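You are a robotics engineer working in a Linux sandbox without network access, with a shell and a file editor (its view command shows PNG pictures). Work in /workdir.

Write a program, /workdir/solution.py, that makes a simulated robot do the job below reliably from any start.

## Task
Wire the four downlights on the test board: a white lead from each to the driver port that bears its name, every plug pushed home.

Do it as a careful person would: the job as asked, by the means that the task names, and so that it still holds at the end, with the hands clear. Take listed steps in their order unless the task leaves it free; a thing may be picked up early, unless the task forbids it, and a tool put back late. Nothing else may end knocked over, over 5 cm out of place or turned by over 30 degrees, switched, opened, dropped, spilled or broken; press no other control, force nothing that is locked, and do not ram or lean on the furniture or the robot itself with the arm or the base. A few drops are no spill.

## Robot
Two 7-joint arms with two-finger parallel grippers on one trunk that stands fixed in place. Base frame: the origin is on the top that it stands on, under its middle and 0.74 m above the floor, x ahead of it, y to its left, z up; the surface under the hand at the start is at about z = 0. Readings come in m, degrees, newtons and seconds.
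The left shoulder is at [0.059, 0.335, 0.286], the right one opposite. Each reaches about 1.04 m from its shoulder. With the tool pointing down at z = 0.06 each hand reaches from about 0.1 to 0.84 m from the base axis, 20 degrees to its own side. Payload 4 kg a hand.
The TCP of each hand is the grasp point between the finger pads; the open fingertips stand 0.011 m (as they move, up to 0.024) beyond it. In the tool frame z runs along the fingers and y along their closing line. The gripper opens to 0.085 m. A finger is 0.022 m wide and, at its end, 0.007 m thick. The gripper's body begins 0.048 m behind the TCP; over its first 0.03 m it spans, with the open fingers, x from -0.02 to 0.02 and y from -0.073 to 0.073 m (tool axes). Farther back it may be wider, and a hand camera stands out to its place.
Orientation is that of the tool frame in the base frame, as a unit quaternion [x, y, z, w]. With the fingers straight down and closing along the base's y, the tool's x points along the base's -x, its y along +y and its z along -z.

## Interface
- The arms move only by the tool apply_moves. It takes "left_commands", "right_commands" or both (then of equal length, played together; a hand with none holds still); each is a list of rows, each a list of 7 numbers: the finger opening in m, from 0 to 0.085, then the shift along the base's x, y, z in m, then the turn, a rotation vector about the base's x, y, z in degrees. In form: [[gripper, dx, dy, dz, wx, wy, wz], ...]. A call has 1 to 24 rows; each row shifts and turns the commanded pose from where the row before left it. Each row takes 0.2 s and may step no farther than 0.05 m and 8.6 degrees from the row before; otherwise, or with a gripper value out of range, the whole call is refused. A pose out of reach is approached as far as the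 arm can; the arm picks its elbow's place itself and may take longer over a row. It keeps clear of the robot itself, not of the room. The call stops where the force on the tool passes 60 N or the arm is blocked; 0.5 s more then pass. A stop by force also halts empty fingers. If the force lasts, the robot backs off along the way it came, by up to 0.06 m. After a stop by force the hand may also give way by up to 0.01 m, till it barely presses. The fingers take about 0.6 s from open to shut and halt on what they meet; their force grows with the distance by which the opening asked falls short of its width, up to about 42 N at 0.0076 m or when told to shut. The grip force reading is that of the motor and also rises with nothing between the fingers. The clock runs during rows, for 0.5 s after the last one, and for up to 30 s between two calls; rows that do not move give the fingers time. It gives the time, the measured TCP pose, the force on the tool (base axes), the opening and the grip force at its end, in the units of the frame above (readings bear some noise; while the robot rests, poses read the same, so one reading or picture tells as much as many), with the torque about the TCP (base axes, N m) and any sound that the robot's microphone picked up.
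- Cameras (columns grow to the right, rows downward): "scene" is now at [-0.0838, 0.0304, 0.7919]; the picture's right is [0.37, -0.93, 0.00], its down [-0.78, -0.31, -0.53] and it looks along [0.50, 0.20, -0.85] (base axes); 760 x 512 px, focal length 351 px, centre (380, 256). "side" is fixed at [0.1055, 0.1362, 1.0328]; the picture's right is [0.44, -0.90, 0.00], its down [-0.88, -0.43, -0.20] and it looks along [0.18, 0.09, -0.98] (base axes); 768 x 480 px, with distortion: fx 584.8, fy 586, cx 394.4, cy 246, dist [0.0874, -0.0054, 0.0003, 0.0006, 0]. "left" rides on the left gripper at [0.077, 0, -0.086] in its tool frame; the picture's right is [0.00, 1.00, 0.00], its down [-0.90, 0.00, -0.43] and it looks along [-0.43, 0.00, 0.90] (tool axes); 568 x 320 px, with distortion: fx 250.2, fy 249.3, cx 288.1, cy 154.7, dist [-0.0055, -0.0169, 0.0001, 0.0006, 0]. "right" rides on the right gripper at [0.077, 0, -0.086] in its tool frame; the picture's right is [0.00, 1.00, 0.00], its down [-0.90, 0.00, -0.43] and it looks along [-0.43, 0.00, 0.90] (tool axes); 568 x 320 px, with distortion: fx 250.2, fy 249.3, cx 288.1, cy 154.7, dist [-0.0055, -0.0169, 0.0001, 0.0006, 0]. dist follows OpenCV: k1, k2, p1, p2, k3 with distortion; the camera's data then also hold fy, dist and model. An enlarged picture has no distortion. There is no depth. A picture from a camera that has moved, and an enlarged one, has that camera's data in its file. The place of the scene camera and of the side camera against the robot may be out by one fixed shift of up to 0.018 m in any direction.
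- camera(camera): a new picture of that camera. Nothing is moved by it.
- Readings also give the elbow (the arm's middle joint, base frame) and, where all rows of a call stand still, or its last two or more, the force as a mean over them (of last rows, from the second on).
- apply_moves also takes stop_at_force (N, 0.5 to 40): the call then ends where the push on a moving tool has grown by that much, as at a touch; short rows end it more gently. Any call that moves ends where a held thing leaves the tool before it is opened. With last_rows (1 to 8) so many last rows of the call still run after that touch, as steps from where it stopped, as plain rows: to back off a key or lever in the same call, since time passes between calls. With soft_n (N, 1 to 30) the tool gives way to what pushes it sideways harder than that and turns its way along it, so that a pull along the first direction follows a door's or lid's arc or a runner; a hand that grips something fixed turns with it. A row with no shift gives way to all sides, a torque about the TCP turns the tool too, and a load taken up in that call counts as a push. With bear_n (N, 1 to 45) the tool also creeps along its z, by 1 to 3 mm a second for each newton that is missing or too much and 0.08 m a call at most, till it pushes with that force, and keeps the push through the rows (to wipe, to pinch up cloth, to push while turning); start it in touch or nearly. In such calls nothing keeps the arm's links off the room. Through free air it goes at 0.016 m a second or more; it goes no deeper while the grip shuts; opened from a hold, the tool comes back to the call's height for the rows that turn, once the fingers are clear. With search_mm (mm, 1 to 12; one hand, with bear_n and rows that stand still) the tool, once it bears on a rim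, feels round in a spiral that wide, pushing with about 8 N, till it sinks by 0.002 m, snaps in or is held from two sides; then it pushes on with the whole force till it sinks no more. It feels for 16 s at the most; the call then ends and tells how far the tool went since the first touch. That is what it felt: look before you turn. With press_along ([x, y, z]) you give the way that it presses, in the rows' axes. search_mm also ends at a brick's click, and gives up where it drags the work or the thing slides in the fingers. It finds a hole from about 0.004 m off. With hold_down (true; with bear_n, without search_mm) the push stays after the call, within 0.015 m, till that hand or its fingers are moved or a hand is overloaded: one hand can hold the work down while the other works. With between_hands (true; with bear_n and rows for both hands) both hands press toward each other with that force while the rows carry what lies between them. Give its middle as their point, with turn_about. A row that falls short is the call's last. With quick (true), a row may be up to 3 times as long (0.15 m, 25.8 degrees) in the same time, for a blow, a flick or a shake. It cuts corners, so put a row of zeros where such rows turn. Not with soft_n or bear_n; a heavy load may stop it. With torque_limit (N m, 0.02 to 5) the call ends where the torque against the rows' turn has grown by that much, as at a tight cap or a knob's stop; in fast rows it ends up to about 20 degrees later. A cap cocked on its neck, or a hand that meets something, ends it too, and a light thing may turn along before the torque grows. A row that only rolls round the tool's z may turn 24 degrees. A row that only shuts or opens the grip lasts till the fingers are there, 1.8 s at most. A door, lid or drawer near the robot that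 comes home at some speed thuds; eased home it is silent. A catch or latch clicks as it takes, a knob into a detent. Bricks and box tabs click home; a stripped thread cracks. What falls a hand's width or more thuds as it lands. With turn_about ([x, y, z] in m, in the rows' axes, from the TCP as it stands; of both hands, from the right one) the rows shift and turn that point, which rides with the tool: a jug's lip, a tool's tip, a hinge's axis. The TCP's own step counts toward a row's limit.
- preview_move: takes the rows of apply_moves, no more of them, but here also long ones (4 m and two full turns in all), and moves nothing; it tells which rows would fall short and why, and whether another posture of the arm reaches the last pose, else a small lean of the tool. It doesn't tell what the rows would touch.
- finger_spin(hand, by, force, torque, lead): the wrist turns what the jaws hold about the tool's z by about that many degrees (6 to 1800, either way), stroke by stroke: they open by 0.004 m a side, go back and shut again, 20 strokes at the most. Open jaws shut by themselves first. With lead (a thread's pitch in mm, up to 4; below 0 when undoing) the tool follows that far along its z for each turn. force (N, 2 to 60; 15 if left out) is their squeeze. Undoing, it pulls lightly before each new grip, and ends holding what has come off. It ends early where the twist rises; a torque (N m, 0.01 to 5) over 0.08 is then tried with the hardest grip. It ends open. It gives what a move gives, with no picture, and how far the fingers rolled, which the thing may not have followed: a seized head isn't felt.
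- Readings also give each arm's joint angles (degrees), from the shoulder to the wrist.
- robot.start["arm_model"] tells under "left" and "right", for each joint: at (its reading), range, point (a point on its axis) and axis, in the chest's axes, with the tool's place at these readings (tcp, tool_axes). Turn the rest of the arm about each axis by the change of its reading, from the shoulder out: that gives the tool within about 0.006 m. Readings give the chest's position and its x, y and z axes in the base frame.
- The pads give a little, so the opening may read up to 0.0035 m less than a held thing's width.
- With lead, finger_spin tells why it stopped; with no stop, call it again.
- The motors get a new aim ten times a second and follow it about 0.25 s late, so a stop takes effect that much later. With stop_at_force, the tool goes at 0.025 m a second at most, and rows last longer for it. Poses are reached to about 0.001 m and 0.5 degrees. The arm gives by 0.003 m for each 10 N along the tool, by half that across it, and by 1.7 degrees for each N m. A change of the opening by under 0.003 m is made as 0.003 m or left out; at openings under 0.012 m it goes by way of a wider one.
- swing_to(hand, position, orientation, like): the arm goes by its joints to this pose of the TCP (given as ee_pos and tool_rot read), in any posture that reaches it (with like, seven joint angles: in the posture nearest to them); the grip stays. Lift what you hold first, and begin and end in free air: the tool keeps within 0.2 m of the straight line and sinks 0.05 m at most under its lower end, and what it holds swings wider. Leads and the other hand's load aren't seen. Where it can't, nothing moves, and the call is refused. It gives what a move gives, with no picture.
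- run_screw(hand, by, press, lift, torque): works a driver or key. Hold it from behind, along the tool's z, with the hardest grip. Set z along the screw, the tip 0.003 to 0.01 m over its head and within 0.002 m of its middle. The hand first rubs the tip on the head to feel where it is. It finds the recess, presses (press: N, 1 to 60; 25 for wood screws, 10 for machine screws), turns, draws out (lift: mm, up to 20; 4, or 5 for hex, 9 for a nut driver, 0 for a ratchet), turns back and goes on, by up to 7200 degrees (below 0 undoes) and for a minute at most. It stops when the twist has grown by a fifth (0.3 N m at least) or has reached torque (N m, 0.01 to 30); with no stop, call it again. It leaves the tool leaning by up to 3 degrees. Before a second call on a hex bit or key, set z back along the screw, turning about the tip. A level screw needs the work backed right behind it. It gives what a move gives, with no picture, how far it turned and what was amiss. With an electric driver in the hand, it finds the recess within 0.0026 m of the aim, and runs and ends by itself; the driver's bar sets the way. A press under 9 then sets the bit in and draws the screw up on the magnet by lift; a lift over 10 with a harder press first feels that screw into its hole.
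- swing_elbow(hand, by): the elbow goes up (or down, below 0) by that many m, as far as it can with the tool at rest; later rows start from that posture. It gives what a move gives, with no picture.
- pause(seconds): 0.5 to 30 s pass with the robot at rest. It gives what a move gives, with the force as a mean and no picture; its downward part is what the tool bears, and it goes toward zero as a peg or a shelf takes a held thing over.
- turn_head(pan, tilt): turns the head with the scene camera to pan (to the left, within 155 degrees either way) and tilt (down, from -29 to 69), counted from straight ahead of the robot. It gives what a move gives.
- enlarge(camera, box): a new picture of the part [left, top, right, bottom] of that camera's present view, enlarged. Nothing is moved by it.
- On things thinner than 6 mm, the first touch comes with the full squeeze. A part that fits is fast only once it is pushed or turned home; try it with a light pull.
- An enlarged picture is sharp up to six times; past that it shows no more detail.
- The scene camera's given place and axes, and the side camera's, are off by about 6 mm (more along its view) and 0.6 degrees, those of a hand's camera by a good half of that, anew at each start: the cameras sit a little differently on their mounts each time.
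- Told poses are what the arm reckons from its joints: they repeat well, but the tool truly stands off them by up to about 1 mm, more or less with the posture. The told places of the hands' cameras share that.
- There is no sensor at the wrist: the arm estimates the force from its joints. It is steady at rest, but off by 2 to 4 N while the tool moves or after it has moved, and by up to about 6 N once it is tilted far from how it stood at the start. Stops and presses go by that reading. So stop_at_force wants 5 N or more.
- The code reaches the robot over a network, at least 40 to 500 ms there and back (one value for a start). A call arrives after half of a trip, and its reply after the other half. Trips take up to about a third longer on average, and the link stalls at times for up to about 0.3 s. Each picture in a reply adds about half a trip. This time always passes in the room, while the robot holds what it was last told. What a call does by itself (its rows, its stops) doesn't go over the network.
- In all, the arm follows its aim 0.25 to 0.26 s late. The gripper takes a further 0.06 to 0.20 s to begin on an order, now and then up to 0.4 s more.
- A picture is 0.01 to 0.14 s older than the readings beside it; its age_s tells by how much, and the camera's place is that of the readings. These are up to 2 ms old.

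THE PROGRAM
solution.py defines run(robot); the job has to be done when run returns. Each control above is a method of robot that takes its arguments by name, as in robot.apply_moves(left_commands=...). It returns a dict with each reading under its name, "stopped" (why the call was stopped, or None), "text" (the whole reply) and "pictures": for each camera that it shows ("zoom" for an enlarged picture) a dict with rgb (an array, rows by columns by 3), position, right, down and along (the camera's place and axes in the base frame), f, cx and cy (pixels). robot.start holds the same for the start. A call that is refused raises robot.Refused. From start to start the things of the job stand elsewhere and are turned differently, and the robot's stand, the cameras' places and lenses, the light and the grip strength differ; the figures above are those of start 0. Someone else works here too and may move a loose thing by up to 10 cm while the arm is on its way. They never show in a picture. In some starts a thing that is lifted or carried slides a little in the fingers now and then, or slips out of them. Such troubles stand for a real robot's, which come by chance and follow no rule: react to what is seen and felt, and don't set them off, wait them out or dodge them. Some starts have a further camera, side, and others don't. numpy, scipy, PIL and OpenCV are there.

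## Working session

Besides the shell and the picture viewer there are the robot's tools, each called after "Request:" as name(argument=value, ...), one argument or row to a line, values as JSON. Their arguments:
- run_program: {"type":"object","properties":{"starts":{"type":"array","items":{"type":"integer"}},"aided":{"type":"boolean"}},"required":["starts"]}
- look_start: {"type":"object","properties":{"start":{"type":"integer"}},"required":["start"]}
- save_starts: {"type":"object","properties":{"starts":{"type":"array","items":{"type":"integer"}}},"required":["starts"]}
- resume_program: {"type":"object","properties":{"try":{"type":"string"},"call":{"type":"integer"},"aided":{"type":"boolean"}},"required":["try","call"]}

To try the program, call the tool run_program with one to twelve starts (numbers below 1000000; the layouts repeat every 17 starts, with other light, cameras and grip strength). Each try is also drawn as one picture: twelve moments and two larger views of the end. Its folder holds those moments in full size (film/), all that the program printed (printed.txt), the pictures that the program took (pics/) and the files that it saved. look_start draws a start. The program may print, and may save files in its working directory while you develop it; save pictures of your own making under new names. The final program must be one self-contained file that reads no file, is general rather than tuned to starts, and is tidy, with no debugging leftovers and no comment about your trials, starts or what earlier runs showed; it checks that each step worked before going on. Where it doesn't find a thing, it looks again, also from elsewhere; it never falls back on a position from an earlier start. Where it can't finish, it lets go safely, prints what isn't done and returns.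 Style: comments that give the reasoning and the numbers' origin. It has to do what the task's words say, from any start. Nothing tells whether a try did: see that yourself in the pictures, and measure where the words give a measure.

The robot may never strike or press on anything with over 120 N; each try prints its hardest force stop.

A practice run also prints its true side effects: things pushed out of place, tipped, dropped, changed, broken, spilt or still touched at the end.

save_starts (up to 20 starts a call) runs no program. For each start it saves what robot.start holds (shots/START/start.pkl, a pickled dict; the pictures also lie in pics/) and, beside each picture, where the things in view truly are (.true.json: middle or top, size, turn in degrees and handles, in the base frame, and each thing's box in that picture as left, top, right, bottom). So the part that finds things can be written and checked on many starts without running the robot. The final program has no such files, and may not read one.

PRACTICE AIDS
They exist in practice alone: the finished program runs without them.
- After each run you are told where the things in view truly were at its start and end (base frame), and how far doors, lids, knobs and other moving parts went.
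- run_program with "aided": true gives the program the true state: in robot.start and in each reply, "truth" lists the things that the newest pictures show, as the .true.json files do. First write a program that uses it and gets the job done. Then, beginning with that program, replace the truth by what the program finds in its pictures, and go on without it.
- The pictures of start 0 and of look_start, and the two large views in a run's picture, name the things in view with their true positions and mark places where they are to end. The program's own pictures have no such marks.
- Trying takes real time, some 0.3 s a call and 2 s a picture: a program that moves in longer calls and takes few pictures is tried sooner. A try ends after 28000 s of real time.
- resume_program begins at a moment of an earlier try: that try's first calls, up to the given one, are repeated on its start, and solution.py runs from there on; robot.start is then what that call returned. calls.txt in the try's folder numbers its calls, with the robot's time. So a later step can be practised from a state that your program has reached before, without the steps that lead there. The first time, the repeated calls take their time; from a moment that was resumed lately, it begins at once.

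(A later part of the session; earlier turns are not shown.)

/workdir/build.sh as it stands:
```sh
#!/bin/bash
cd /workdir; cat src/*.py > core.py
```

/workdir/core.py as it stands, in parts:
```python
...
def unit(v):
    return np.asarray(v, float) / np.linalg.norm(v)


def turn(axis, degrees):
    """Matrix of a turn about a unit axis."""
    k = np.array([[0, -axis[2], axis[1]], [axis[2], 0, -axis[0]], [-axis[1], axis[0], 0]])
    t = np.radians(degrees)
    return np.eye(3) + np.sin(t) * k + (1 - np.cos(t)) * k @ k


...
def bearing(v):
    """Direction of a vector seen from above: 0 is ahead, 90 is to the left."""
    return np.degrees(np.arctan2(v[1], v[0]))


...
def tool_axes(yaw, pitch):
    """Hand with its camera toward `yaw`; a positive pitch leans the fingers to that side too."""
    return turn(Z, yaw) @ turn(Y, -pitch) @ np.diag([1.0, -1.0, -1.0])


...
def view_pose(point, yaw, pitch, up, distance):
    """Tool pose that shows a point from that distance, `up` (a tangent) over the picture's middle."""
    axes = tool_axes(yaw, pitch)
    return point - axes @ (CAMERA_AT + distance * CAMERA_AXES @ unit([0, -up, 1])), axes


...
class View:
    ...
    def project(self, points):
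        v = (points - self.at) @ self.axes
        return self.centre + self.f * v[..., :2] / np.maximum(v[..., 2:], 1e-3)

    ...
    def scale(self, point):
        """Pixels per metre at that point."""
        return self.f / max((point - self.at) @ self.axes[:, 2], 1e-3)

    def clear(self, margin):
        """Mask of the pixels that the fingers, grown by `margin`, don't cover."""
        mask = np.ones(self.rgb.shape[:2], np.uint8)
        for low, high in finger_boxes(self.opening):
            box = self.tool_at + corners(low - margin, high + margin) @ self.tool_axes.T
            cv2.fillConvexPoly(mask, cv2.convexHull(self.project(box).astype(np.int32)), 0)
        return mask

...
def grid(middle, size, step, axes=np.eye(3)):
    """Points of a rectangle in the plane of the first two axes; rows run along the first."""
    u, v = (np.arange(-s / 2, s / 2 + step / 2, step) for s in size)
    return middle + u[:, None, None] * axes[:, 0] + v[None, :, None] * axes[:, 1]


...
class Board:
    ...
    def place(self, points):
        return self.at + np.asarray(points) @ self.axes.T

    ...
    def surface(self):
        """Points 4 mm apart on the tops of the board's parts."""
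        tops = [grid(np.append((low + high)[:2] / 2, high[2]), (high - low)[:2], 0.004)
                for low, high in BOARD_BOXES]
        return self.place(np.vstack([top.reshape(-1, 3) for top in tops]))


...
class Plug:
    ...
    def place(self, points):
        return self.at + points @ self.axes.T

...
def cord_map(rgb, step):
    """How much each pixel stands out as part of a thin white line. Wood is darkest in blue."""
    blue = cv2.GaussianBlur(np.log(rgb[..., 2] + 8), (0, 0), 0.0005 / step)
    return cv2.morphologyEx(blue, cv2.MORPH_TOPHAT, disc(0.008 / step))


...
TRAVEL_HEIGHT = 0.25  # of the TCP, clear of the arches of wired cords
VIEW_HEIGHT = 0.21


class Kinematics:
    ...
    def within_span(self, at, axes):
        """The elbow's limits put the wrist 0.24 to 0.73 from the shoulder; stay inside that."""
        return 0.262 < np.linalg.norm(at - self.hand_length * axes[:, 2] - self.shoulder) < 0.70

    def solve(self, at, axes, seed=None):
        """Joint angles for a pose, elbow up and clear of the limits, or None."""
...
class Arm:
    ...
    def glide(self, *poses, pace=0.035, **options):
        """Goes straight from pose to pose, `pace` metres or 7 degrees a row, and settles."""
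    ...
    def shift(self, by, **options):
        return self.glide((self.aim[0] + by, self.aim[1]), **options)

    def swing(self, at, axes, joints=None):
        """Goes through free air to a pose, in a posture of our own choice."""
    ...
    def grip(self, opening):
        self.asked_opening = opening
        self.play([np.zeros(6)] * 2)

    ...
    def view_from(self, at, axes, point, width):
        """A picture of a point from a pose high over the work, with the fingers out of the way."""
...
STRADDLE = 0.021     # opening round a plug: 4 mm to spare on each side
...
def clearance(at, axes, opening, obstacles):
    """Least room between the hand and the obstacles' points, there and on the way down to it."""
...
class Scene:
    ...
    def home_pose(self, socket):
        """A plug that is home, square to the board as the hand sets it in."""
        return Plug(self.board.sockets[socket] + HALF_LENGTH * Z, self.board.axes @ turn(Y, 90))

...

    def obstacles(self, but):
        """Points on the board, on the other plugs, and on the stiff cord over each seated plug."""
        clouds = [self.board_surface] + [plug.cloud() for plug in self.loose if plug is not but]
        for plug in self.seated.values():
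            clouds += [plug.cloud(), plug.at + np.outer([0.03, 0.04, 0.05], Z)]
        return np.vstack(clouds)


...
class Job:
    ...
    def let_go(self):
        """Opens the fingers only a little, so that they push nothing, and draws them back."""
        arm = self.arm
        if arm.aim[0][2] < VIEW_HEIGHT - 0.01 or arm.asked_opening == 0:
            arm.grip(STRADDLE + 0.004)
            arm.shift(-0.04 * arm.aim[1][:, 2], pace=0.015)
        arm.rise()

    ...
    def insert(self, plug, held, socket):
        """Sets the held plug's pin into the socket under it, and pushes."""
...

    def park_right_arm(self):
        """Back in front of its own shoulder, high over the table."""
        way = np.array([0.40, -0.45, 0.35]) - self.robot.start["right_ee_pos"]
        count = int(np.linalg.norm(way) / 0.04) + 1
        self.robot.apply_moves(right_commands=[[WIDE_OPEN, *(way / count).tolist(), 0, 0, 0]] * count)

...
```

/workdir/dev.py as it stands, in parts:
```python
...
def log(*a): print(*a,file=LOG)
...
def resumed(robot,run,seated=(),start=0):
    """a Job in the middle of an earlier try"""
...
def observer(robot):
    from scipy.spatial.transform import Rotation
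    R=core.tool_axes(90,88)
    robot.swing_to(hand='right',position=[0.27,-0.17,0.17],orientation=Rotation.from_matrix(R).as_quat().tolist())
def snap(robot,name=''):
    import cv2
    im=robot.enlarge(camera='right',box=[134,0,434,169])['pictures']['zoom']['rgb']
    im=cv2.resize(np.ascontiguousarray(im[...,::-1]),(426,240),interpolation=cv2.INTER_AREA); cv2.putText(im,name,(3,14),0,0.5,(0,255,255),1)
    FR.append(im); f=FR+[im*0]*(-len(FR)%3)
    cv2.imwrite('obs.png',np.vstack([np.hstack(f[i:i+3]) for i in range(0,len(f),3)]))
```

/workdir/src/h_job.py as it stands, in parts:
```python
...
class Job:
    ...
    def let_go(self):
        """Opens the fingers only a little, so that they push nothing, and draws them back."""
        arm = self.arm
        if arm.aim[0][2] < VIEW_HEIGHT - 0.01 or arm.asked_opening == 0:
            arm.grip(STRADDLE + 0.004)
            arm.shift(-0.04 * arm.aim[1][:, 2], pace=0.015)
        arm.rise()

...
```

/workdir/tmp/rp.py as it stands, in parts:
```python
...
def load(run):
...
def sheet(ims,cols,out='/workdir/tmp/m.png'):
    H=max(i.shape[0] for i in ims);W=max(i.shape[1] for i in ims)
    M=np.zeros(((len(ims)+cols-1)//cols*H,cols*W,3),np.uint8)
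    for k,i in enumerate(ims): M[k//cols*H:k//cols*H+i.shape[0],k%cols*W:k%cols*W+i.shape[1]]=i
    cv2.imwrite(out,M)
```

View /workdir/tmp/m.png

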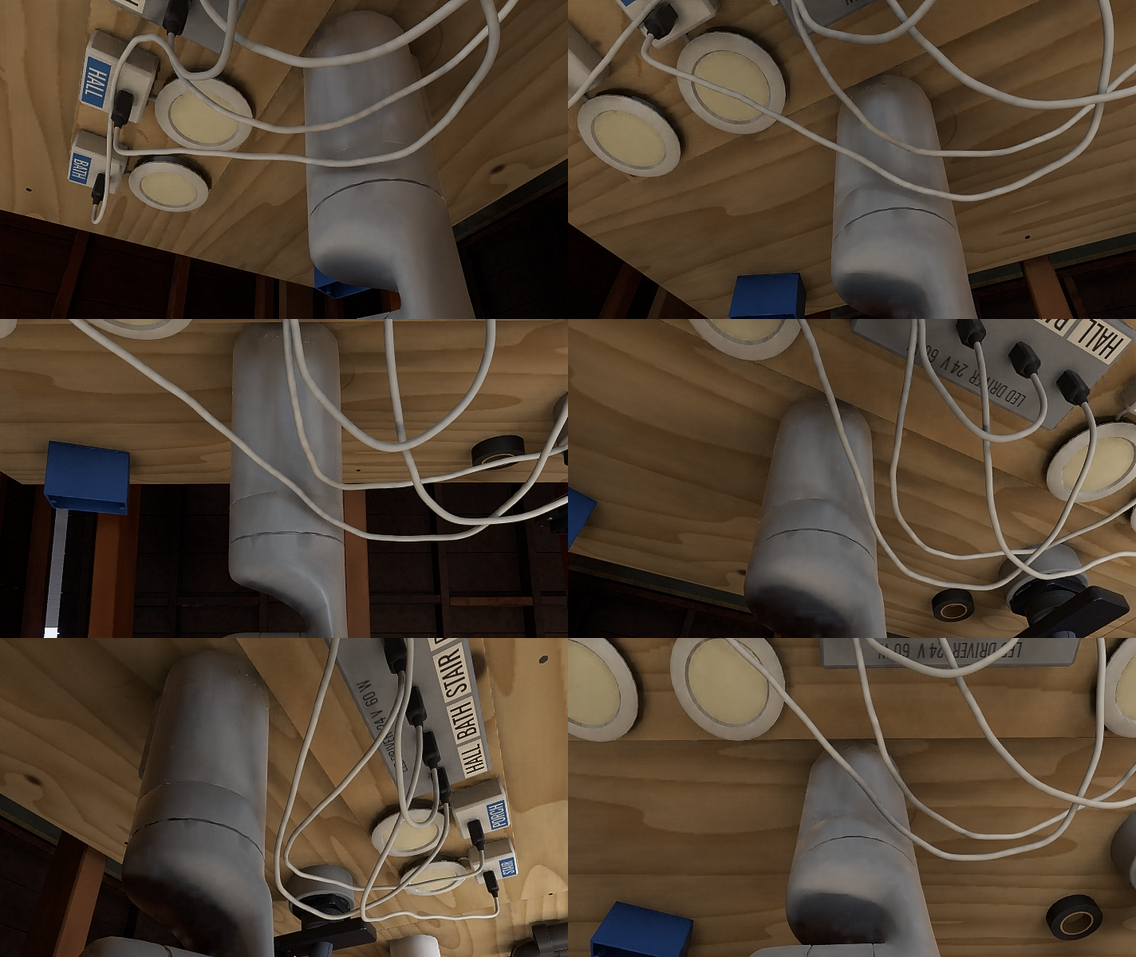

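```bash
cd /workdir; cat > tmp/vox.py <<'E'
import sys; sys.path.insert(0,'/workdir/tmp')
import rp,numpy as np,cv2,time
from core import *
V,b=rp.load(sys.argv[1] if len(sys.argv)>1 else '016_start41')
views=list(V.values())[:6]
p=np.array([0.13,0.33,0.14])
step=0.002
xs,ys,zs=np.arange(0.05,0.28,step),np.arange(0.18,0.48,step),np.arange(0.03,0.26,step)
P=np.stack(np.meshgrid(xs,ys,zs,indexing='ij'),-1)
flat=P.reshape(len(xs),-1,3)
S=[];M=[];ims=[]
t=time.time()
for v in views:
    m=cord_map(v.rgb,1/v.scale(p)/1.3)
    ims.append(cv2.cvtColor(np.clip(m*400,0,255).astype(np.uint8),cv2.COLOR_GRAY2BGR))
    uv=v.project(flat).astype(np.float32)
    S.append(cv2.remap(m,uv,None,cv2.INTER_LINEAR)); M.append(cv2.remap(v.clear(0.003),uv,None,cv2.INTER_NEAREST)>0)
S=np.array(S);M=np.array(M)
n=M.sum(0); sc=(np.minimum(S/0.25,1)*M).sum(0)/np.maximum(n,1)
ok=((n>=4)&(sc>0.8)).reshape(P.shape[:3])
print(time.time()-t,ok.sum())
pts=P[ok]
r=np.linalg.norm(pts[:,:2]-[0.059,0.335],axis=1)
print(pts[np.argsort(r)[:10]],np.sort(r)[:10])
top=np.zeros((320,568,3),np.uint8); side=top.copy()
for q in pts:
    c=cv2.applyColorMap(np.uint8([[(q[2]-0.03)/0.23*255]]),cv2.COLORMAP_JET)[0,0].tolist()
    cv2.circle(top,(int((0.53-q[1])*1300),int((0.29-q[0])*1300)),1,c,-1)
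    cv2.circle(side,(int(q[0]*1300),int((0.27-q[2])*1300)),1,c,-1)
cv2.circle(top,(int((0.53-0.335)*1300),int((0.29-0.059)*1300)),int(0.046*1300),(255,255,255),1)
rp.sheet(ims+[top,side],2)
E
python tmp/vox.py
```

```text
0.5892653465270996 7665
[[0.054 0.362 0.228]
 [0.098 0.312 0.16 ]
 [0.1   0.314 0.164]
 [0.1   0.314 0.162]
 [0.098 0.31  0.162]
 [0.1   0.312 0.164]
 [0.1   0.312 0.162]
 [0.098 0.308 0.162]
 [0.102 0.314 0.168]
 [0.102 0.314 0.166]] [0.0275 0.0453 0.0461 0.0461 0.0463 0.047  0.047  0.0474 0.0479 0.0479]
```

View /workdir/tmp/m.png

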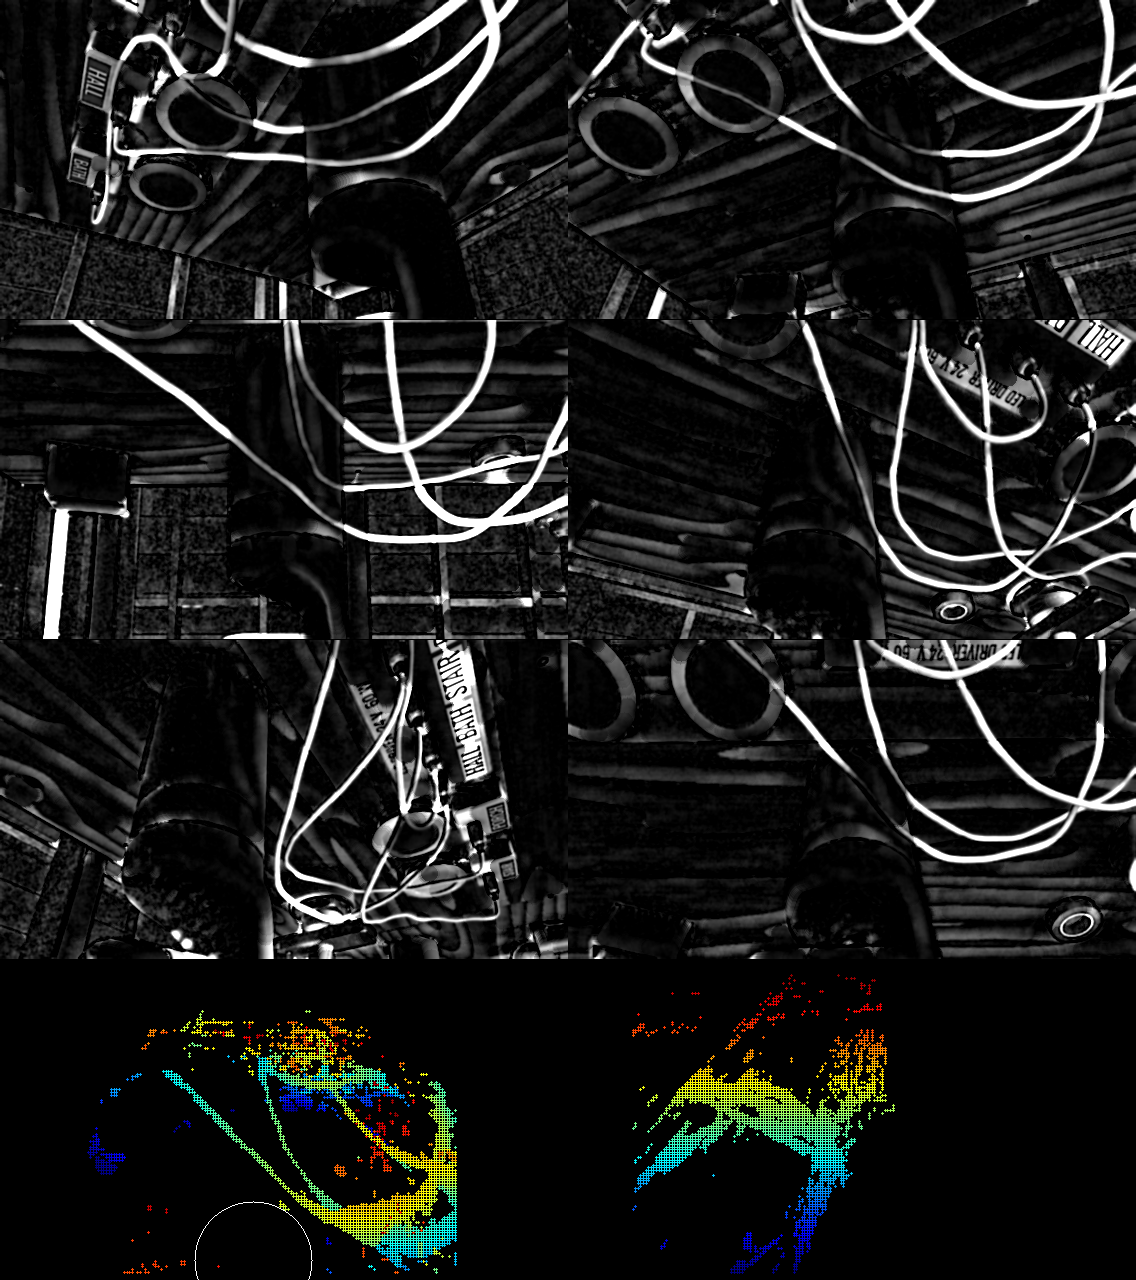

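```bash
cd /workdir; cat > tmp/vox.py <<'E'
import sys; sys.path.insert(0,'/workdir/tmp')
import rp,numpy as np,cv2,time
from core import *
def cords_in_space(views, middle):
    step = 0.002
    points = np.vstack([grid(np.append(middle[:2], z), (0.24, 0.26), step) for z in np.arange(0.05, 0.23, step)])
    least, total, count = np.inf, 0, 0
    for view in views:
        lines = cord_map(view.rgb, 0.77 / view.scale(middle))
        uv = view.project(points).astype(np.float32)
        seen = cv2.remap(view.clear(0.003), uv, None, cv2.INTER_NEAREST) > 0
        value = cv2.remap(lines, uv, None, cv2.INTER_LINEAR)
        least = np.minimum(least, np.where(seen, value, np.inf))
        total, count = total + seen * np.minimum(value, 0.25), count + seen
    return points[(count >= 4) & (least > 0.07) & (total > 0.19 * count)]
def trace(cords, start):
    tree=cKDTree(cords)
    near = cords[tree.query_ball_point(start, 0.015)]
    heading = np.linalg.svd(near - near.mean(0))[2][0]
    ways=[]
    for sign in (1,-1):
        at, way, path = near.mean(0), sign*heading, []
        while len(path)<16 and (ahead := tree.query_ball_point(at + 0.01 * way, 0.007)):
            step = cords[ahead].mean(0) - at
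            at, way = at + step, unit(way + unit(step))
            path.append((at, way))
        ways.append(path)
    return ways
if __name__=='__main__':
  V,b=rp.load(sys.argv[1] if len(sys.argv)>1 else '016_start41')
  views=list(V.values())[:6]
  p=np.array([0.13,0.33,0.14])
  pts=cords_in_space(views,p)
  r=np.linalg.norm(pts[:,:2]-[0.059,0.335],axis=1)
  print(len(pts),pts[np.argsort(r)[:5]],np.sort(r)[:10])
  top=np.zeros((320,568,3),np.uint8); side=top.copy()
  def dot(q,c,k=1):
    cv2.circle(top,(int((0.53-q[1])*1300),int((0.26-q[0])*1300)),k,c,-1)
    cv2.circle(side,(int(q[0]*1300),int((0.27-q[2])*1300)),k,c,-1)
  for q in pts: dot(q,cv2.applyColorMap(np.uint8([[(q[2]-0.03)/0.23*255]]),cv2.COLORMAP_JET)[0,0].tolist())
  for path in trace(pts,pts[np.argsort(r)[3]]):
    for q,w in path: dot(q,(255,0,255),2); print(q,w)
  cv2.circle(top,(int((0.53-0.335)*1300),int((0.26-0.059)*1300)),int(0.046*1300),(255,255,255),1)
  rp.sheet([top,side],2)
E
python tmp/vox.py
```

```text
5218 [[0.054 0.362 0.228]
 [0.056 0.364 0.228]
 [0.054 0.364 0.228]
 [0.098 0.312 0.162]
 [0.1   0.314 0.162]] [0.0275 0.0292 0.0294 0.0453 0.0461 0.0461 0.0463 0.047  0.047  0.047 ]
[0.1065 0.2997 0.1626] [ 0.4364 -0.8768 -0.2022]
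[0.1011 0.3126 0.1653] [-0.3888  0.8608  0.3283]
```

View /workdir/tmp/m.png

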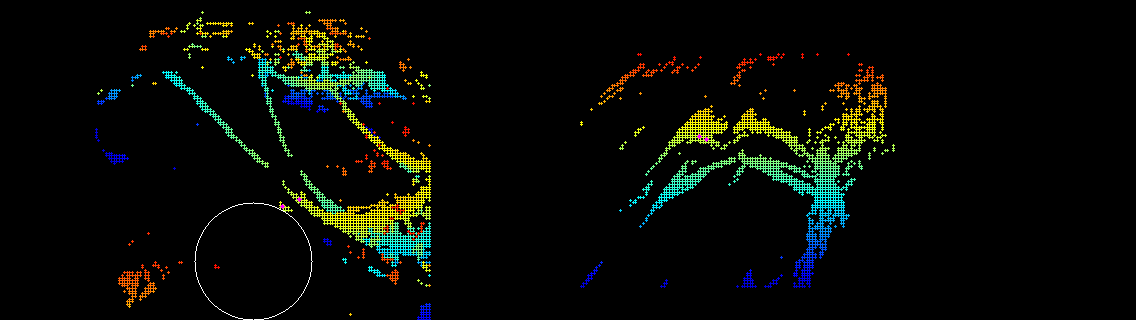

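```bash
cd /workdir; cat >> src/e_plug.py <<'E'


def cord_pieces(views, starts, headings):
    """Straight pieces of cord in the air, 5 cm long, as starts and headings; the clearest first.

    Each start is tried with each heading. A piece has to show as a white line in all views.
    """
    maps = []
    for view in views:
        lines = cord_map(view.rgb, 0.8 / view.scale(starts.mean(0)))
        maps.append((view, cv2.GaussianBlur(np.clip(lines / 0.2, 0.05, 1), (0, 0), 1.5), view.clear(0.003)))

    def whiteness(points):
        total = count = 0
        for view, lines, free in maps:
            cells = np.moveaxis(view.project(points), -1, 0)[::-1]
            seen = map_coordinates(free, cells, order=0)
            total = total + seen * np.log(map_coordinates(lines, cells, order=1, mode="nearest"))
            count = count + seen
        return np.exp(total / np.maximum(count, 1)) * (count >= 4)

    starts = starts[whiteness(starts) > 0.35]
    along = np.linspace(0, 0.05, 11)[:, None] * headings[:, None]
    score = whiteness(starts[:, None, None] + along).mean(2)
    found = sorted(zip(score[score > 0.55], *np.nonzero(score > 0.55)), reverse=True)
    return [(starts[i], headings[j], s) for s, i, j in found]
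E
./build.sh; cat > tmp/vox.py <<'E'
import sys; sys.path.insert(0,'/workdir/tmp')
import rp,numpy as np,cv2,time
from core import *
V,b=rp.load(sys.argv[1] if len(sys.argv)>1 else '016_start41')
views=list(V.values())[:6]
foot=np.array([0.059,0.335,0])
for R in (0.052,0.058,0.064,0.068,0.08):
  t=time.time()
  starts=np.array([foot+turn(Z,a)@[R,0,z] for a in np.arange(-90,91,2) for z in np.arange(0.04,0.24,0.0025)])
  heads=np.array([turn(Z,a)@turn(Y,p)@X for a in range(-150,151,6) for p in range(-42,43,6)])
  P=[p for p in cord_pieces(views,starts,heads) if (p[0]-foot)[:2]@p[1][:2]>0]
  print(R,len(P),time.time()-t)
  seen=[]
  for a,h,s in P:
    if all(np.linalg.norm(a+0.035*h-q)>0.012 for q in seen): seen.append(a+0.035*h); print('  ',a,h.round(2),round(s,2))
E
python tmp/vox.py
```

```text
0.052 269 0.9258880615234375
   [0.0951 0.2976 0.1675] [-0.1  -0.99  0.1 ] 0.72
   [0.059  0.387  0.2175] [-0.4   0.89 -0.21] 0.68
   [0.104 0.309 0.17 ] [-0.31 -0.95  0.  ] 0.67
   [0.0951 0.2976 0.1575] [ 0.17 -0.79  0.59] 0.58
   [0.0662 0.3865 0.225 ] [-0.3   0.93 -0.21] 0.58
   [0.0608 0.387  0.22  ] [-0.58  0.64 -0.5 ] 0.58
   [0.0896 0.2929 0.17  ] [-0.2  -0.96 -0.21] 0.58
0.058 1318 1.2514324188232422
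   [0.1082 0.3043 0.1625] [-0.5  -0.86  0.1 ] 0.8
   [0.088  0.2848 0.1625] [ 0.1  -0.95  0.31] 0.78
   [0.1007 0.2947 0.165 ] [-0.4  -0.91  0.1 ] 0.76
   [0.1059 0.3009 0.1625] [ 0.71  0.64 -0.31] 0.75
   [0.0844 0.2829 0.16  ] [ 0.4  -0.7   0.59] 0.73
   [0.0807 0.2812 0.16  ] [ 0.1  -0.99  0.1 ] 0.7
   [0.1059 0.3009 0.1625] [-0.28 -0.87  0.41] 0.67
   [0.0651 0.3927 0.225 ] [-0.54  0.74 -0.41] 0.67
   [0.1111 0.3096 0.155 ] [-0.35 -0.79  0.5 ] 0.66
   [0.0978 0.2919 0.165 ] [-0.49 -0.85 -0.21] 0.61
   [0.1111 0.3096 0.155 ] [ 0.71  0.64 -0.31] 0.6
   [0.061  0.393  0.2225] [-0.6   0.54 -0.59] 0.6
   [0.0826 0.282  0.16  ] [-0.2  -0.96 -0.21] 0.59
   [0.0914 0.2869 0.1625] [ 0.44 -0.6   0.67] 0.57
   [0.0963 0.2906 0.165 ] [ 0.8   0.58 -0.1 ] 0.55
0.064 1855 1.4170329570770264
   [0.0871 0.2775 0.1675] [ 0.2  -0.96  0.21] 0.88
   [0.1018 0.2874 0.13  ] [-0.41 -0.91  0.  ] 0.79
   [0.0929 0.2807 0.17  ] [-0.21 -0.97 -0.1 ] 0.78
   [0.1205 0.3174 0.15  ] [ 0.73  0.65 -0.21] 0.76
   [0.0929 0.2807 0.17  ] [-0.46 -0.79 -0.41] 0.75
   [0.0871 0.2775 0.165 ] [ 0.4  -0.7   0.59] 0.75
   [0.1165 0.3069 0.1625] [ 0.61  0.68 -0.41] 0.71
   [0.1018 0.2874 0.18  ] [-0.46 -0.79 -0.41] 0.71
   [0.0723 0.2724 0.1525] [ 0.6  -0.44  0.67] 0.7
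   [0.059 0.399 0.22 ] [-0.61  0.68 -0.41] 0.65
   [0.1018 0.2874 0.13  ] [-0.56 -0.77 -0.31] 0.65
   [0.1001 0.286  0.1725] [-0.64 -0.58 -0.5 ] 0.62
   [0.0871 0.2775 0.165 ] [ 0.64 -0.37  0.67] 0.62
   [0.1018 0.2874 0.13  ] [-0.2  -0.93  0.31] 0.61
   [0.0766 0.2735 0.155 ] [ 0.1  -0.99  0.1 ] 0.61
   [0.0635 0.2712 0.125 ] [-0.39 -0.87 -0.31] 0.6
   [0.1108 0.2974 0.17  ] [ 0.51  0.7  -0.5 ] 0.59
   [0.1121 0.2992 0.1775] [-0.5  -0.86 -0.1 ] 0.58
   [0.123  0.3328 0.1375] [0.87 0.5  0.  ] 0.58
   [0.091  0.2796 0.1675] [-0.6  -0.54 -0.59] 0.58
   [0.0679 0.2716 0.12  ] [ 0.21 -0.97  0.1 ] 0.57
   [0.059 0.399 0.22 ] [-0.3   0.93 -0.21] 0.57
   [0.0966 0.2832 0.1675] [-0.67 -0.74  0.  ] 0.56
   [0.0929 0.2807 0.165 ] [-0.28 -0.87  0.41] 0.55
   [0.0809 0.2749 0.1625] [-0.28 -0.87 -0.41] 0.55
0.068 2821 1.6053872108459473
   [0.0867 0.2729 0.17  ] [ 0.21 -0.97  0.1 ] 0.92
   [0.1027 0.2829 0.1325] [-0.5  -0.86 -0.1 ] 0.87
   [0.125  0.3185 0.1525] [ 0.64  0.71 -0.31] 0.81
   [0.093  0.2761 0.1725] [-0.2  -0.96 -0.21] 0.8
   [0.1111 0.2913 0.1375] [-0.5  -0.86 -0.1 ] 0.78
   [0.0909 0.275  0.125 ] [-0.31 -0.95  0.  ] 0.77
   [0.095  0.2773 0.1725] [-0.51 -0.7  -0.5 ] 0.76
   [0.0731 0.2685 0.15  ] [ 0.55 -0.5   0.67] 0.76
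   [0.0845 0.272  0.165 ] [ 0.43 -0.75  0.5 ] 0.75
   [0.1079 0.2878 0.1375] [-0.61 -0.68 -0.41] 0.75
   [0.097  0.2786 0.1275] [-0.56 -0.77 -0.31] 0.74
   [0.0909 0.275  0.125 ] [-0.1  -0.95  0.31] 0.71
   [0.1027 0.2829 0.1825] [-0.51 -0.7  -0.5 ] 0.7
   [0.122  0.3095 0.1625] [ 0.51  0.7  -0.5 ] 0.69
   [0.059 0.403 0.22 ] [-0.61  0.68 -0.41] 0.68
   [0.093  0.2761 0.1275] [0.75 0.43 0.5 ] 0.67
   [0.0823 0.2711 0.1625] [ 0.64 -0.37  0.67] 0.67
   [0.1079 0.2878 0.14  ] [0.85 0.49 0.21] 0.66
   [0.0867 0.2729 0.165 ] [-0.3  -0.93 -0.21] 0.66
   [0.0909 0.275  0.17  ] [-0.6  -0.44 -0.67] 0.63
   [0.0708 0.268  0.1525] [ 0.73 -0.15  0.67] 0.62
   [0.0614 0.267  0.1225] [-0.39 -0.87 -0.31] 0.61
   [0.1268 0.3303 0.1425] [ 0.79  0.57 -0.21] 0.61
   [0.1045 0.2845 0.135 ] [-0.3  -0.93  0.21] 0.6
   [0.0867 0.2729 0.1175] [-0.49 -0.85 -0.21] 0.6
   [0.0845 0.272  0.165 ] [-0.43 -0.75 -0.5 ] 0.59
   [0.0909 0.275  0.17  ] [ 0.64 -0.37  0.67] 0.59
   [0.059  0.403  0.2225] [-0.64  0.37 -0.67] 0.57
   [0.0614 0.267  0.1125] [ 0.3  -0.93  0.21] 0.57
   [0.0685 0.4023 0.2325] [-0.65  0.48 -0.59] 0.57
   [0.1009 0.2814 0.135 ] [-0.5  -0.55 -0.67] 0.56
   [0.0845 0.272  0.165 ] [0.74 0.08 0.67] 0.56
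   [0.1027 0.2829 0.1325] [0.7  0.4  0.59] 0.55
0.08 4084 2.276672840118408
   [0.0864 0.2598 0.17  ] [ 0.31 -0.95  0.1 ] 0.97
   [0.089  0.2608 0.1325] [-0.39 -0.87 -0.31] 0.9
   [0.139 0.335 0.145] [ 0.71  0.64 -0.31] 0.89
   [0.099  0.2657 0.1825] [-0.35 -0.79 -0.5 ] 0.82
   [0.099  0.2657 0.1825] [-0.55 -0.5  -0.67] 0.81
   [0.0756 0.2567 0.155 ] [ 0.6  -0.44  0.67] 0.8
   [0.0864 0.2598 0.17  ] [ 0.   -0.98 -0.21] 0.77
   [0.0941 0.2631 0.135 ] [-0.6  -0.54 -0.59] 0.77
   [0.0837 0.2589 0.125 ] [-0.51 -0.7  -0.5 ] 0.76
   [0.0784 0.2574 0.1225] [ 0.1  -0.97  0.21] 0.76
   [0.0864 0.2598 0.17  ] [ 0.54 -0.74  0.41] 0.76
   [0.1014 0.2672 0.14  ] [-0.61 -0.68 -0.41] 0.75
   [0.1321 0.3025 0.15  ] [ 0.89  0.4  -0.21] 0.75
   [0.1083 0.272  0.19  ] [-0.6  -0.54 -0.59] 0.74
   [0.0915 0.2619 0.175 ] [-0.4  -0.7  -0.59] 0.73
   [0.0729 0.2562 0.1125] [ 0.37 -0.64  0.67] 0.72
   [0.0756 0.2567 0.1175] [-0.21 -0.97 -0.1 ] 0.71
   [0.059 0.415 0.22 ] [-0.7   0.51 -0.5 ] 0.69
   [0.0811 0.2581 0.165 ] [0.74 0.   0.67] 0.69
   [0.0864 0.2598 0.1675] [ 0.6  -0.44  0.67] 0.67
   [0.089  0.2608 0.17  ] [-0.55 -0.5  -0.67] 0.67
   [0.0729 0.2562 0.155 ] [0.74 0.08 0.67] 0.65
   [0.0837 0.2589 0.1275] [ 0.27 -0.82  0.5 ] 0.65
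   [0.1037 0.2687 0.1575] [-0.5  -0.55 -0.67] 0.62
   [0.089  0.2608 0.1725] [0.74 0.08 0.67] 0.61
   [0.0811 0.2581 0.1625] [-0.1  -0.95 -0.31] 0.61
   [0.0784 0.2574 0.1575] [-0.37 -0.64 -0.67] 0.61
   [0.1378 0.3211 0.1575] [ 0.43  0.75 -0.5 ] 0.61
   [0.0811 0.2581 0.1625] [-0.35 -0.79 -0.5 ] 0.61
   [0.059 0.255 0.125] [-0.43 -0.75 -0.5 ] 0.6
   [0.0966 0.2644 0.175 ] [-0.31 -0.95  0.  ] 0.59
   [0.0729 0.2562 0.1125] [-0.39 -0.87 -0.31] 0.58
   [0.0915 0.2619 0.175 ] [ 0.68 -0.3   0.67] 0.57
   [0.1083 0.272  0.1625] [-0.43 -0.75 -0.5 ] 0.56
   [0.0837 0.2589 0.1225] [-0.59 -0.81  0.  ] 0.55
   [0.059 0.255 0.185] [ 0.55 -0.5   0.67] 0.55
   [0.0674 0.2554 0.2175] [-0.46 -0.79 -0.41] 0.55
```

```bash
cd /workdir; grep -v '^      #' runs/016_start41/log.txt | head; python - <<'E'
import re
s=open('src/e_plug.py').read()
s=s.replace('''    found = sorted(zip(score[score > 0.55], *np.nonzero(score > 0.55)), reverse=True)
    return [(starts[i], headings[j], s) for s, i, j in found]
''','''    pieces = []
    for _, i, j in sorted(zip(score[score > 0.72], *np.nonzero(score > 0.72)), reverse=True):
        if all(np.linalg.norm(starts[i] - start) > 0.02 for start, _ in pieces):
            pieces.append((starts[i], headings[j]))
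    return pieces
''').replace('''    Each start is tried with each heading. A piece has to show as a white line in all views.
''','''    Each start is tried with each of its headings. A piece has to show as a white line in all views.
''')
s=s.replace('''    starts = starts[whiteness(starts) > 0.35]
    along = np.linspace(0, 0.05, 11)[:, None] * headings[:, None]
    score = whiteness(starts[:, None, None] + along).mean(2)
''','''    likely = whiteness(starts) > 0.35
    starts, headings = starts[likely], headings[likely]
    along = np.linspace(0, 0.05, 11)[:, None] * headings[:, :, None]
    score = whiteness(starts[:, None, None] + along).mean(2)
''').replace("pieces.append((starts[i], headings[j]))","pieces.append((starts[i], headings[i, j]))")
open('src/e_plug.py','w').write(s)
s=open('src/h_job.py').read()
s=s.replace('''    def obstacles(self, but):''','''    def cords_at_arm(self):
        """Pieces of wired cord that lead away from within 2 cm of the arm's pedestal."""
        arm, foot = self.arm, self.arm.kinematics.shoulder * [1, 1, 0]
        point = foot + [0.07, 0, 0.14]
        views = []
        for yaw, pitch in ((-60, -35), (-25, -25), (0, -55), (25, -25), (60, -35), (0, -15)):
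            at, axes = view_pose(point, yaw, pitch, 0.25, 0.28)
            views.append(arm.view_from(at, axes, point, 0.38))
        outward = [turn(Z, yaw) @ turn(Y, pitch) @ X
                   for yaw in range(-84, 85, 6) for pitch in range(-42, 43, 6)]
        ring = [(turn(Z, around), z) for around in range(-76, 77, 2) for z in np.arange(0.04, 0.22, 0.0025)]
        return cord_pieces(views, np.array([foot + axes @ [PEDESTAL + 0.02, 0, z] for axes, z in ring]),
                           np.array([outward @ axes.T for axes, _ in ring]))

    def obstacles(self, but):''')
s=s.replace('''    def park_right_arm(self):''','''    def ways_forward(self, point, along):
        """Ways to take a wired cord at that point and tip its arch over to the front."""
        board = self.scene.board
        foot = self.arm.kinematics.shoulder * [1, 1, 0]
        pedestal = [foot + turn(Z, a) @ [PEDESTAL, 0, z] for a in range(-120, 121, 10) for z in np.arange(0, 0.3, 0.01)]
        obstacles = np.vstack([self.scene.obstacles(None), pedestal])
        # Turning about the line of the plugs' tails pulls on none of them.
        hinge = board.place([0.008, 0, 0.085])
        back, _, up = (point - hinge) @ board.axes
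        sweep = 65 - np.degrees(np.arctan2(back, up))
        for lean, side, flip in itertools.product((35, 45, 55), (0, -25, 25, -50, 50, -75, 75), (1, -1)):
            fingers, way = tool_axes(side, -lean)[:, 2], []
            for share in np.linspace(0, 1, 7):
                swung = turn(board.axes[:, 1], share * sweep)
                z = unit((1 - share) * fingers - share * Z)
                y = flip * unit(np.cross(z, swung @ along))
                way.append((hinge + swung @ (point - hinge), np.stack([np.cross(y, z), y, z], 1)))
            at, axes = way[0]
            if (abs(fingers @ along) < 0.6 and axes[:, 0] @ (X + Z) > 0
                    and clearance(at, axes, 0.04, obstacles) > 0.015):
                way.insert(0, (at - 0.07 * fingers, axes))
                postures = [self.arm.kinematics.solve(*way[0])]
                for pose in way[1:]:
                    if postures[-1] is not None:
                        postures.append(self.arm.kinematics.solve(*pose, postures[-1]))
                if postures[-1] is not None:
                    yield way

    def free_arm(self):
        """A cord's arch may have fallen back against the arm. Tells whether none lies there."""
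        arm = self.arm
        pieces = self.scene.cords_at_arm()
        for start, heading in pieces:
            for before, onto, *swung in self.ways_forward(start + 0.03 * heading, heading):
                arm.swing(before[0] + 0.07 * Z, before[1])
                arm.asked_opening = 0.04
                if arm.glide(before) and arm.glide(onto, pace=0.01, stop_at_force=10):
                    arm.grip(0.0)
                    arm.glide(*swung, pace=0.02, stop_at_force=8)
                self.let_go()
                return False
        return not pieces

    def park_right_arm(self):''')
open('src/h_job.py','w').write(s)
s=open('src/f_arm.py').read()
s=s.replace("VIEW_HEIGHT = 0.21\n","VIEW_HEIGHT = 0.21\nPEDESTAL = 0.047      # radius of the column under the shoulder\n")
open('src/f_arm.py','w').write(s)
E
./build.sh; cat > tmp/exp_free.py <<'E'
import sys,os
sys.path.insert(0,'/workdir')
import dev,core,numpy as np
from core import *
RUN='011_start'+os.getcwd().split('start')[-1] if 'start' in os.getcwd() else RUN0
def body(robot):
    job=dev.resumed(robot,RUN,range(8),int(RUN.split('start')[1])); arm,scene=job.arm,job.scene; board=scene.board
    dev.observer(robot); dev.snap(robot,'before')
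    f=scene.cords_at_arm
    def g():
        r=f(); dev.log('pieces',[(a.round(3),h.round(2)) for a,h in r]); return r
    scene.cords_at_arm=g
    for name in ('grip','swing'):
        def wrap_(name=name,h=getattr(arm,name)):
            def k(*a,**kw):
                r=h(*a,**kw)
                if name=='grip': dev.log('grip',a,arm.opening,arm.pose[0]); dev.snap(robot,name)
                return r
            return k
        setattr(arm,name,wrap_())
    for k in range(4):
        r=job.free_arm(); dev.log('free',r); dev.snap(robot,f'after {k}')
        if r: break
def run(robot): dev.log(os.getcwd()); dev.run(robot,body)
E
(echo "RUN0='011_start41'"; cat tmp/exp_free.py) > solution.py
python - <<'E'
import sys,pickle,time; sys.path.insert(0,'/workdir/tmp')
import rp,numpy as np
from core import *
V,b=rp.load('016_start41')
class R: start=pickle.load(open('shots/7/start.pkl','rb'))
j=Job(R); j.scene.board=b; j.scene.board_surface=b.surface()
for k in range(8): j.scene.seated[k]=j.scene.home_pose(k)
it=iter(V.values()); j.arm.view_from=lambda *a: (print(a[0].round(3),j.arm.kinematics.within_span(*a[:2])),next(it))[1]
for a,h in j.scene.cords_at_arm():
    t=time.time(); w=list(j.ways_forward(a+0.03*h,h)); print(a,h,len(w),time.time()-t)
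    if w: print([ (p.round(3),ax[:,2].round(2),round(bearing(ax[:,0]))) for p,ax in (w[0][1],w[0][4],w[0][-1])])
E
```

```text
  board [0.2134 0.26   0.0002] 0.03445461131645803 {0: 6, 1: 7, 2: 4, 3: 5, 6: 0, 7: 1, 4: 2, 5: 3} [ 0.0007  0.0006  0.0012 -0.0029 -0.0086  0.0008]
[0.1717 0.2578 0.2997] True
[0.1793 0.307  0.3117] True
[0.2629 0.33   0.2616] True
[0.1793 0.353  0.3117] True
[0.1717 0.4022 0.2997] True
[0.1504 0.33   0.3422] True
real 26 calls 13
[0.176 0.257 0.307] True
[0.186 0.31  0.32 ] True
[0.273 0.335 0.266] True
[0.186 0.361 0.32 ] True
[0.176 0.414 0.307] True
[0.159 0.335 0.328] True
[0.0861 0.273  0.1675] [ 0.2696 -0.9403  0.2079] 3 0.06923103332519531
[(array([0.094, 0.245, 0.174]), array([-0.57,  0.  , -0.82]), -85), (array([0.235, 0.245, 0.24 ]), array([-0.3 ,  0.  , -0.95]), -71), (array([0.362, 0.245, 0.151]), array([-0.,  0., -1.]), -87)]
[0.1022 0.2823 0.1325] [-0.4669 -0.8781 -0.1045] 0 0.05440020561218262
[0.126  0.3189 0.1525] [ 0.6607  0.6841 -0.309 ] 1 0.08056855201721191
[(array([0.146, 0.339, 0.143]), array([-0.45,  0.54, -0.71]), 34), (array([0.232, 0.339, 0.18 ]), array([-0.25,  0.29, -0.92]), 56), (array([0.308, 0.34 , 0.125]), array([-0.,  0., -1.]), 130)]
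[0.0985 0.2796 0.1825] [-0.1361 -0.9686 -0.2079] 8 0.09435224533081055
[(array([0.094, 0.25 , 0.176]), array([-0.57,  0.  , -0.82]), -90), (array([0.236, 0.251, 0.241]), array([-0.3 ,  0.  , -0.95]), -103), (array([0.363, 0.251, 0.151]), array([-0.,  0., -1.]), -97)]
[0.0883 0.2739 0.12  ] [-0.2034 -0.9568  0.2079] 3 0.08566427230834961
[(array([0.082, 0.245, 0.126]), array([-0.37,  0.44, -0.82]), 62), (array([0.211, 0.245, 0.23 ]), array([-0.19,  0.23, -0.95]), 92), (array([0.353, 0.245, 0.147]), array([-0.,  0., -1.]), 107)]
```

```bash
cd /workdir; sed -i 's/axes\[:, 0\] @ (X + Z) > 0$/axes[:, 0] @ (X + Z) > -0.3/' src/h_job.py; ./build.sh; grep -n "X + Z" core.py
```

```text
1409:            if (abs(fingers @ along) < 0.6 and axes[:, 0] @ (X + Z) > -0.3
```

Request:
resume_program(
  try="011_start41",
  call=496,
)

```text
start 41: the program ran to its end; ended at 939 s after 68 calls; force stops 0; side effects: none; picture: runs/017_start41/film.png
truly, at the start (base frame, m): light lead middle [0.425, 0.212, 0.003]; lead plug middle [0.433, -0.044, 0.007], turned 43.0 degrees; lead plug middle [0.417, 0.468, 0.007], turned 78.0 degrees; light lead middle [0.378, 0.151, 0.003]; lead plug middle [0.379, -0.105, 0.007], turned 22.0 degrees; lead plug middle [0.378, 0.407, 0.007], turned 150.0 degrees; light lead middle [0.305, 0.353, 0.003]; lead plug middle [0.328, 0.099, 0.007], turned 61.0 degrees; lead plug middle [0.279, 0.607, 0.007], turned 150.0 degrees; light lead middle [0.302, 0.293, 0.003]; lead plug middle [0.315, 0.038, 0.007], turned 24.0 degrees; lead plug middle [0.3, 0.548, 0.007], turned -122.0 degrees
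truly, at the end (base frame, m): light lead middle [0.252, 0.151, 0.123]; lead plug middle [0.23, -0.03, 0.055], turned 179.0 degrees; lead plug middle [0.213, 0.283, 0.058], turned 1.0 degrees; light lead middle [0.234, 0.378, 0.09]; lead plug middle [0.213, 0.237, 0.059], turned 180.0 degrees; lead plug middle [0.23, 0.55, 0.055], turned 1.0 degrees; light lead middle [0.285, 0.279, 0.135]; lead plug middle [0.214, 0.191, 0.059], turned -178.0 degrees; lead plug middle [0.23, 0.43, 0.055], turned 0.0 degrees; light lead middle [0.144, 0.214, 0.12]; lead plug middle [0.23, 0.09, 0.054], turned -177.0 degrees; lead plug middle [0.213, 0.329, 0.059], turned 1.0 degrees; drain trap middle [0.305, -0.405, 0.029], turned 0.0 degrees
```

```bash
cd /workdir; grep -v '^      #' runs/017_start41/log.txt | cut -c1-400
```

```text
/workdir/runs/017_start41
  board [0.2134 0.26   0.0002] 0.03445461131645803 {0: 6, 1: 7, 2: 4, 3: 5, 6: 0, 7: 1, 4: 2, 5: 3} [ 0.0007  0.0006  0.0012 -0.0029 -0.0086  0.0008]
pieces [(array([0.086, 0.273, 0.168]), array([ 0.27, -0.94,  0.21])), (array([0.106, 0.285, 0.135]), array([-0.5 , -0.86, -0.1 ])), (array([0.126, 0.319, 0.153]), array([ 0.66,  0.68, -0.31])), (array([0.102, 0.282, 0.185]), array([-0.26, -0.91, -0.31])), (array([0.09 , 0.275, 0.123]), array([-0.27, -0.96,  0.1 ]))]
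grip (0.0,) 0.0022 [0.0942 0.2457 0.1735]
grip (0.025,) 0.0252 [0.3621 0.2456 0.1502]
free False
grip (0.085,) 0.0853 [0.1765 0.256  0.3068]
pieces [(array([0.106, 0.285, 0.135]), array([-0.5 , -0.86, -0.1 ]))]
free False
pieces [(array([0.109, 0.289, 0.14 ]), array([-0.52, -0.83, -0.21])), (array([0.097, 0.278, 0.128]), array([-0.37, -0.93,  0.  ]))]
free False
pieces [(array([0.109, 0.289, 0.14 ]), array([-0.52, -0.83, -0.21])), (array([0.097, 0.278, 0.128]), array([-0.37, -0.93,  0.  ]))]
free False
real 158 calls 68
```

View /workdir/runs/017_start41/obs.png

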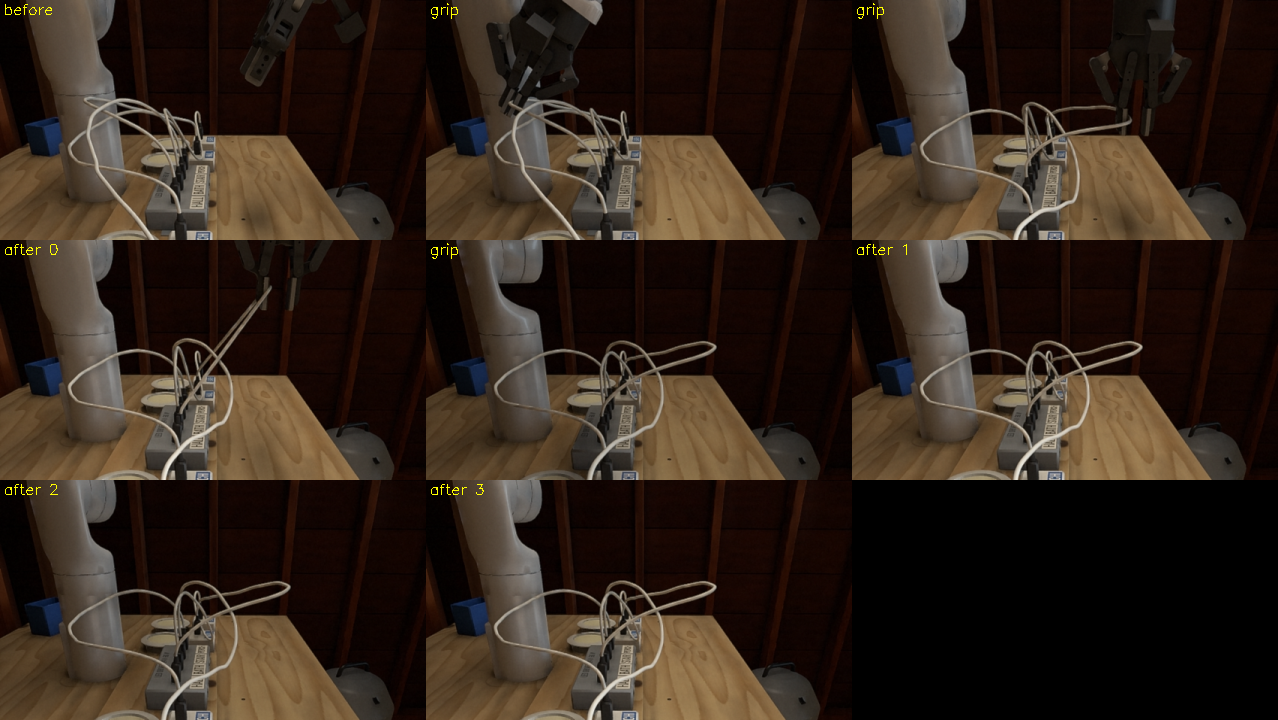

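```bash
cd /workdir; awk '/free False/{c++} c==1' runs/017_start41/log.txt | grep -v enlar | tail -8 | cut -c1-420;  awk '/free False/{c++} c==2' runs/017_start41/log.txt | tail -5 | cut -c1-420
```

```text
      # 29 894.1 apply 2  [0.1765, 0.256, 0.3068] F [3.3, -0.8, 0.8] o 0.0853 q [49, 4, 1, 114, 7, 97, 11]
grip (0.085,) 0.0853 [0.1765 0.256  0.3068]
      # 32 896.6 apply 7  [0.1852, 0.3109, 0.3198] F [0.4, 0.4, 0.9] o 0.0853 q [33, -6, 15, 116, 4, 96, 5]
      # 34 898.9 apply 7  [0.2732, 0.3357, 0.265] F [1.4, 0.5, 0.1] o 0.0853 q [16, 34, 26, 98, -4, 106, 14]
      # 36 901.2 apply 7  [0.1856, 0.3612, 0.319] F [1.6, -0.1, -0.4] o 0.0853 q [16, -7, 32, 116, -1, 95, -10]
      # 38 903.5 apply 7  [0.1755, 0.4139, 0.3067] F [-0.7, 1.3, 0.2] o 0.0853 q [-2, 5, 52, 114, -7, 98, -4]
      # 40 906.4 apply 10  [0.1584, 0.3354, 0.3276] F [1.6, -1.0, 1.2] o 0.0853 q [26, -20, 18, 119, 4, 94, -10]
pieces [(array([0.106, 0.285, 0.135]), array([-0.5 , -0.86, -0.1 ]))]
      # 47 914.7 apply 7  [0.2732, 0.3351, 0.2655] F [0.2, 0.6, 0.9] o 0.0853 q [16, 33, 26, 98, -4, 106, 13]
      # 49 917.0 apply 7  [0.1852, 0.3603, 0.3194] F [0.1, 0.3, -0.4] o 0.0853 q [17, -7, 32, 116, -1, 95, -10]
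      # 51 919.3 apply 7  [0.1753, 0.4137, 0.3068] F [0.5, -0.1, 0.3] o 0.0853 q [-3, 5, 52, 114, -7, 98, -4]
      # 53 922.2 apply 10  [0.1585, 0.3345, 0.328] F [1.0, 0.2, -0.7] o 0.0853 q [25, -20, 17, 119, 3, 94, -10]
pieces [(array([0.109, 0.289, 0.14 ]), array([-0.52, -0.83, -0.21])), (array([0.097, 0.278, 0.128]), array([-0.37, -0.93,  0.  ]))]
```

```bash
cd /workdir; python - <<'E'
s=open('src/h_job.py').read()
s=s.replace('''        for start, heading in pieces:
            for before, onto, *swung in self.ways_forward(start + 0.03 * heading, heading):
                arm.swing(before[0] + 0.07 * Z, before[1])
                arm.asked_opening = 0.04
                if arm.glide(before) and arm.glide(onto, pace=0.01, stop_at_force=10):
                    arm.grip(0.0)
                    arm.glide(*swung, pace=0.02, stop_at_force=8)
                self.let_go()
''','''        for (start, heading), out in itertools.product(pieces, (0.03, 0.05)):
            for before, onto, *swung in self.ways_forward(start + out * heading, heading):
                arm.swing(before[0] + 0.07 * Z, before[1])
                arm.asked_opening = 0.03
                if arm.glide(before) and arm.glide(onto, pace=0.01, stop_at_force=10):
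                    arm.grip(0.0)
                    if arm.glide(*swung, pace=0.02, stop_at_force=8):
                        arm.grip(0.07)  # wide, or the arch would ride up on the finger inside it
                self.let_go()
''').replace("clearance(at, axes, 0.04, obstacles) > 0.015","clearance(at, axes, 0.03, obstacles) > 0.012")
s=s.replace('''            arm.grip(STRADDLE + 0.004)
            arm.shift(-0.04''','''            arm.grip(max(STRADDLE + 0.004, arm.asked_opening))
            arm.shift(-0.04''')
open('src/h_job.py','w').write(s)
E
./build.sh
```

```text
(no output)
```

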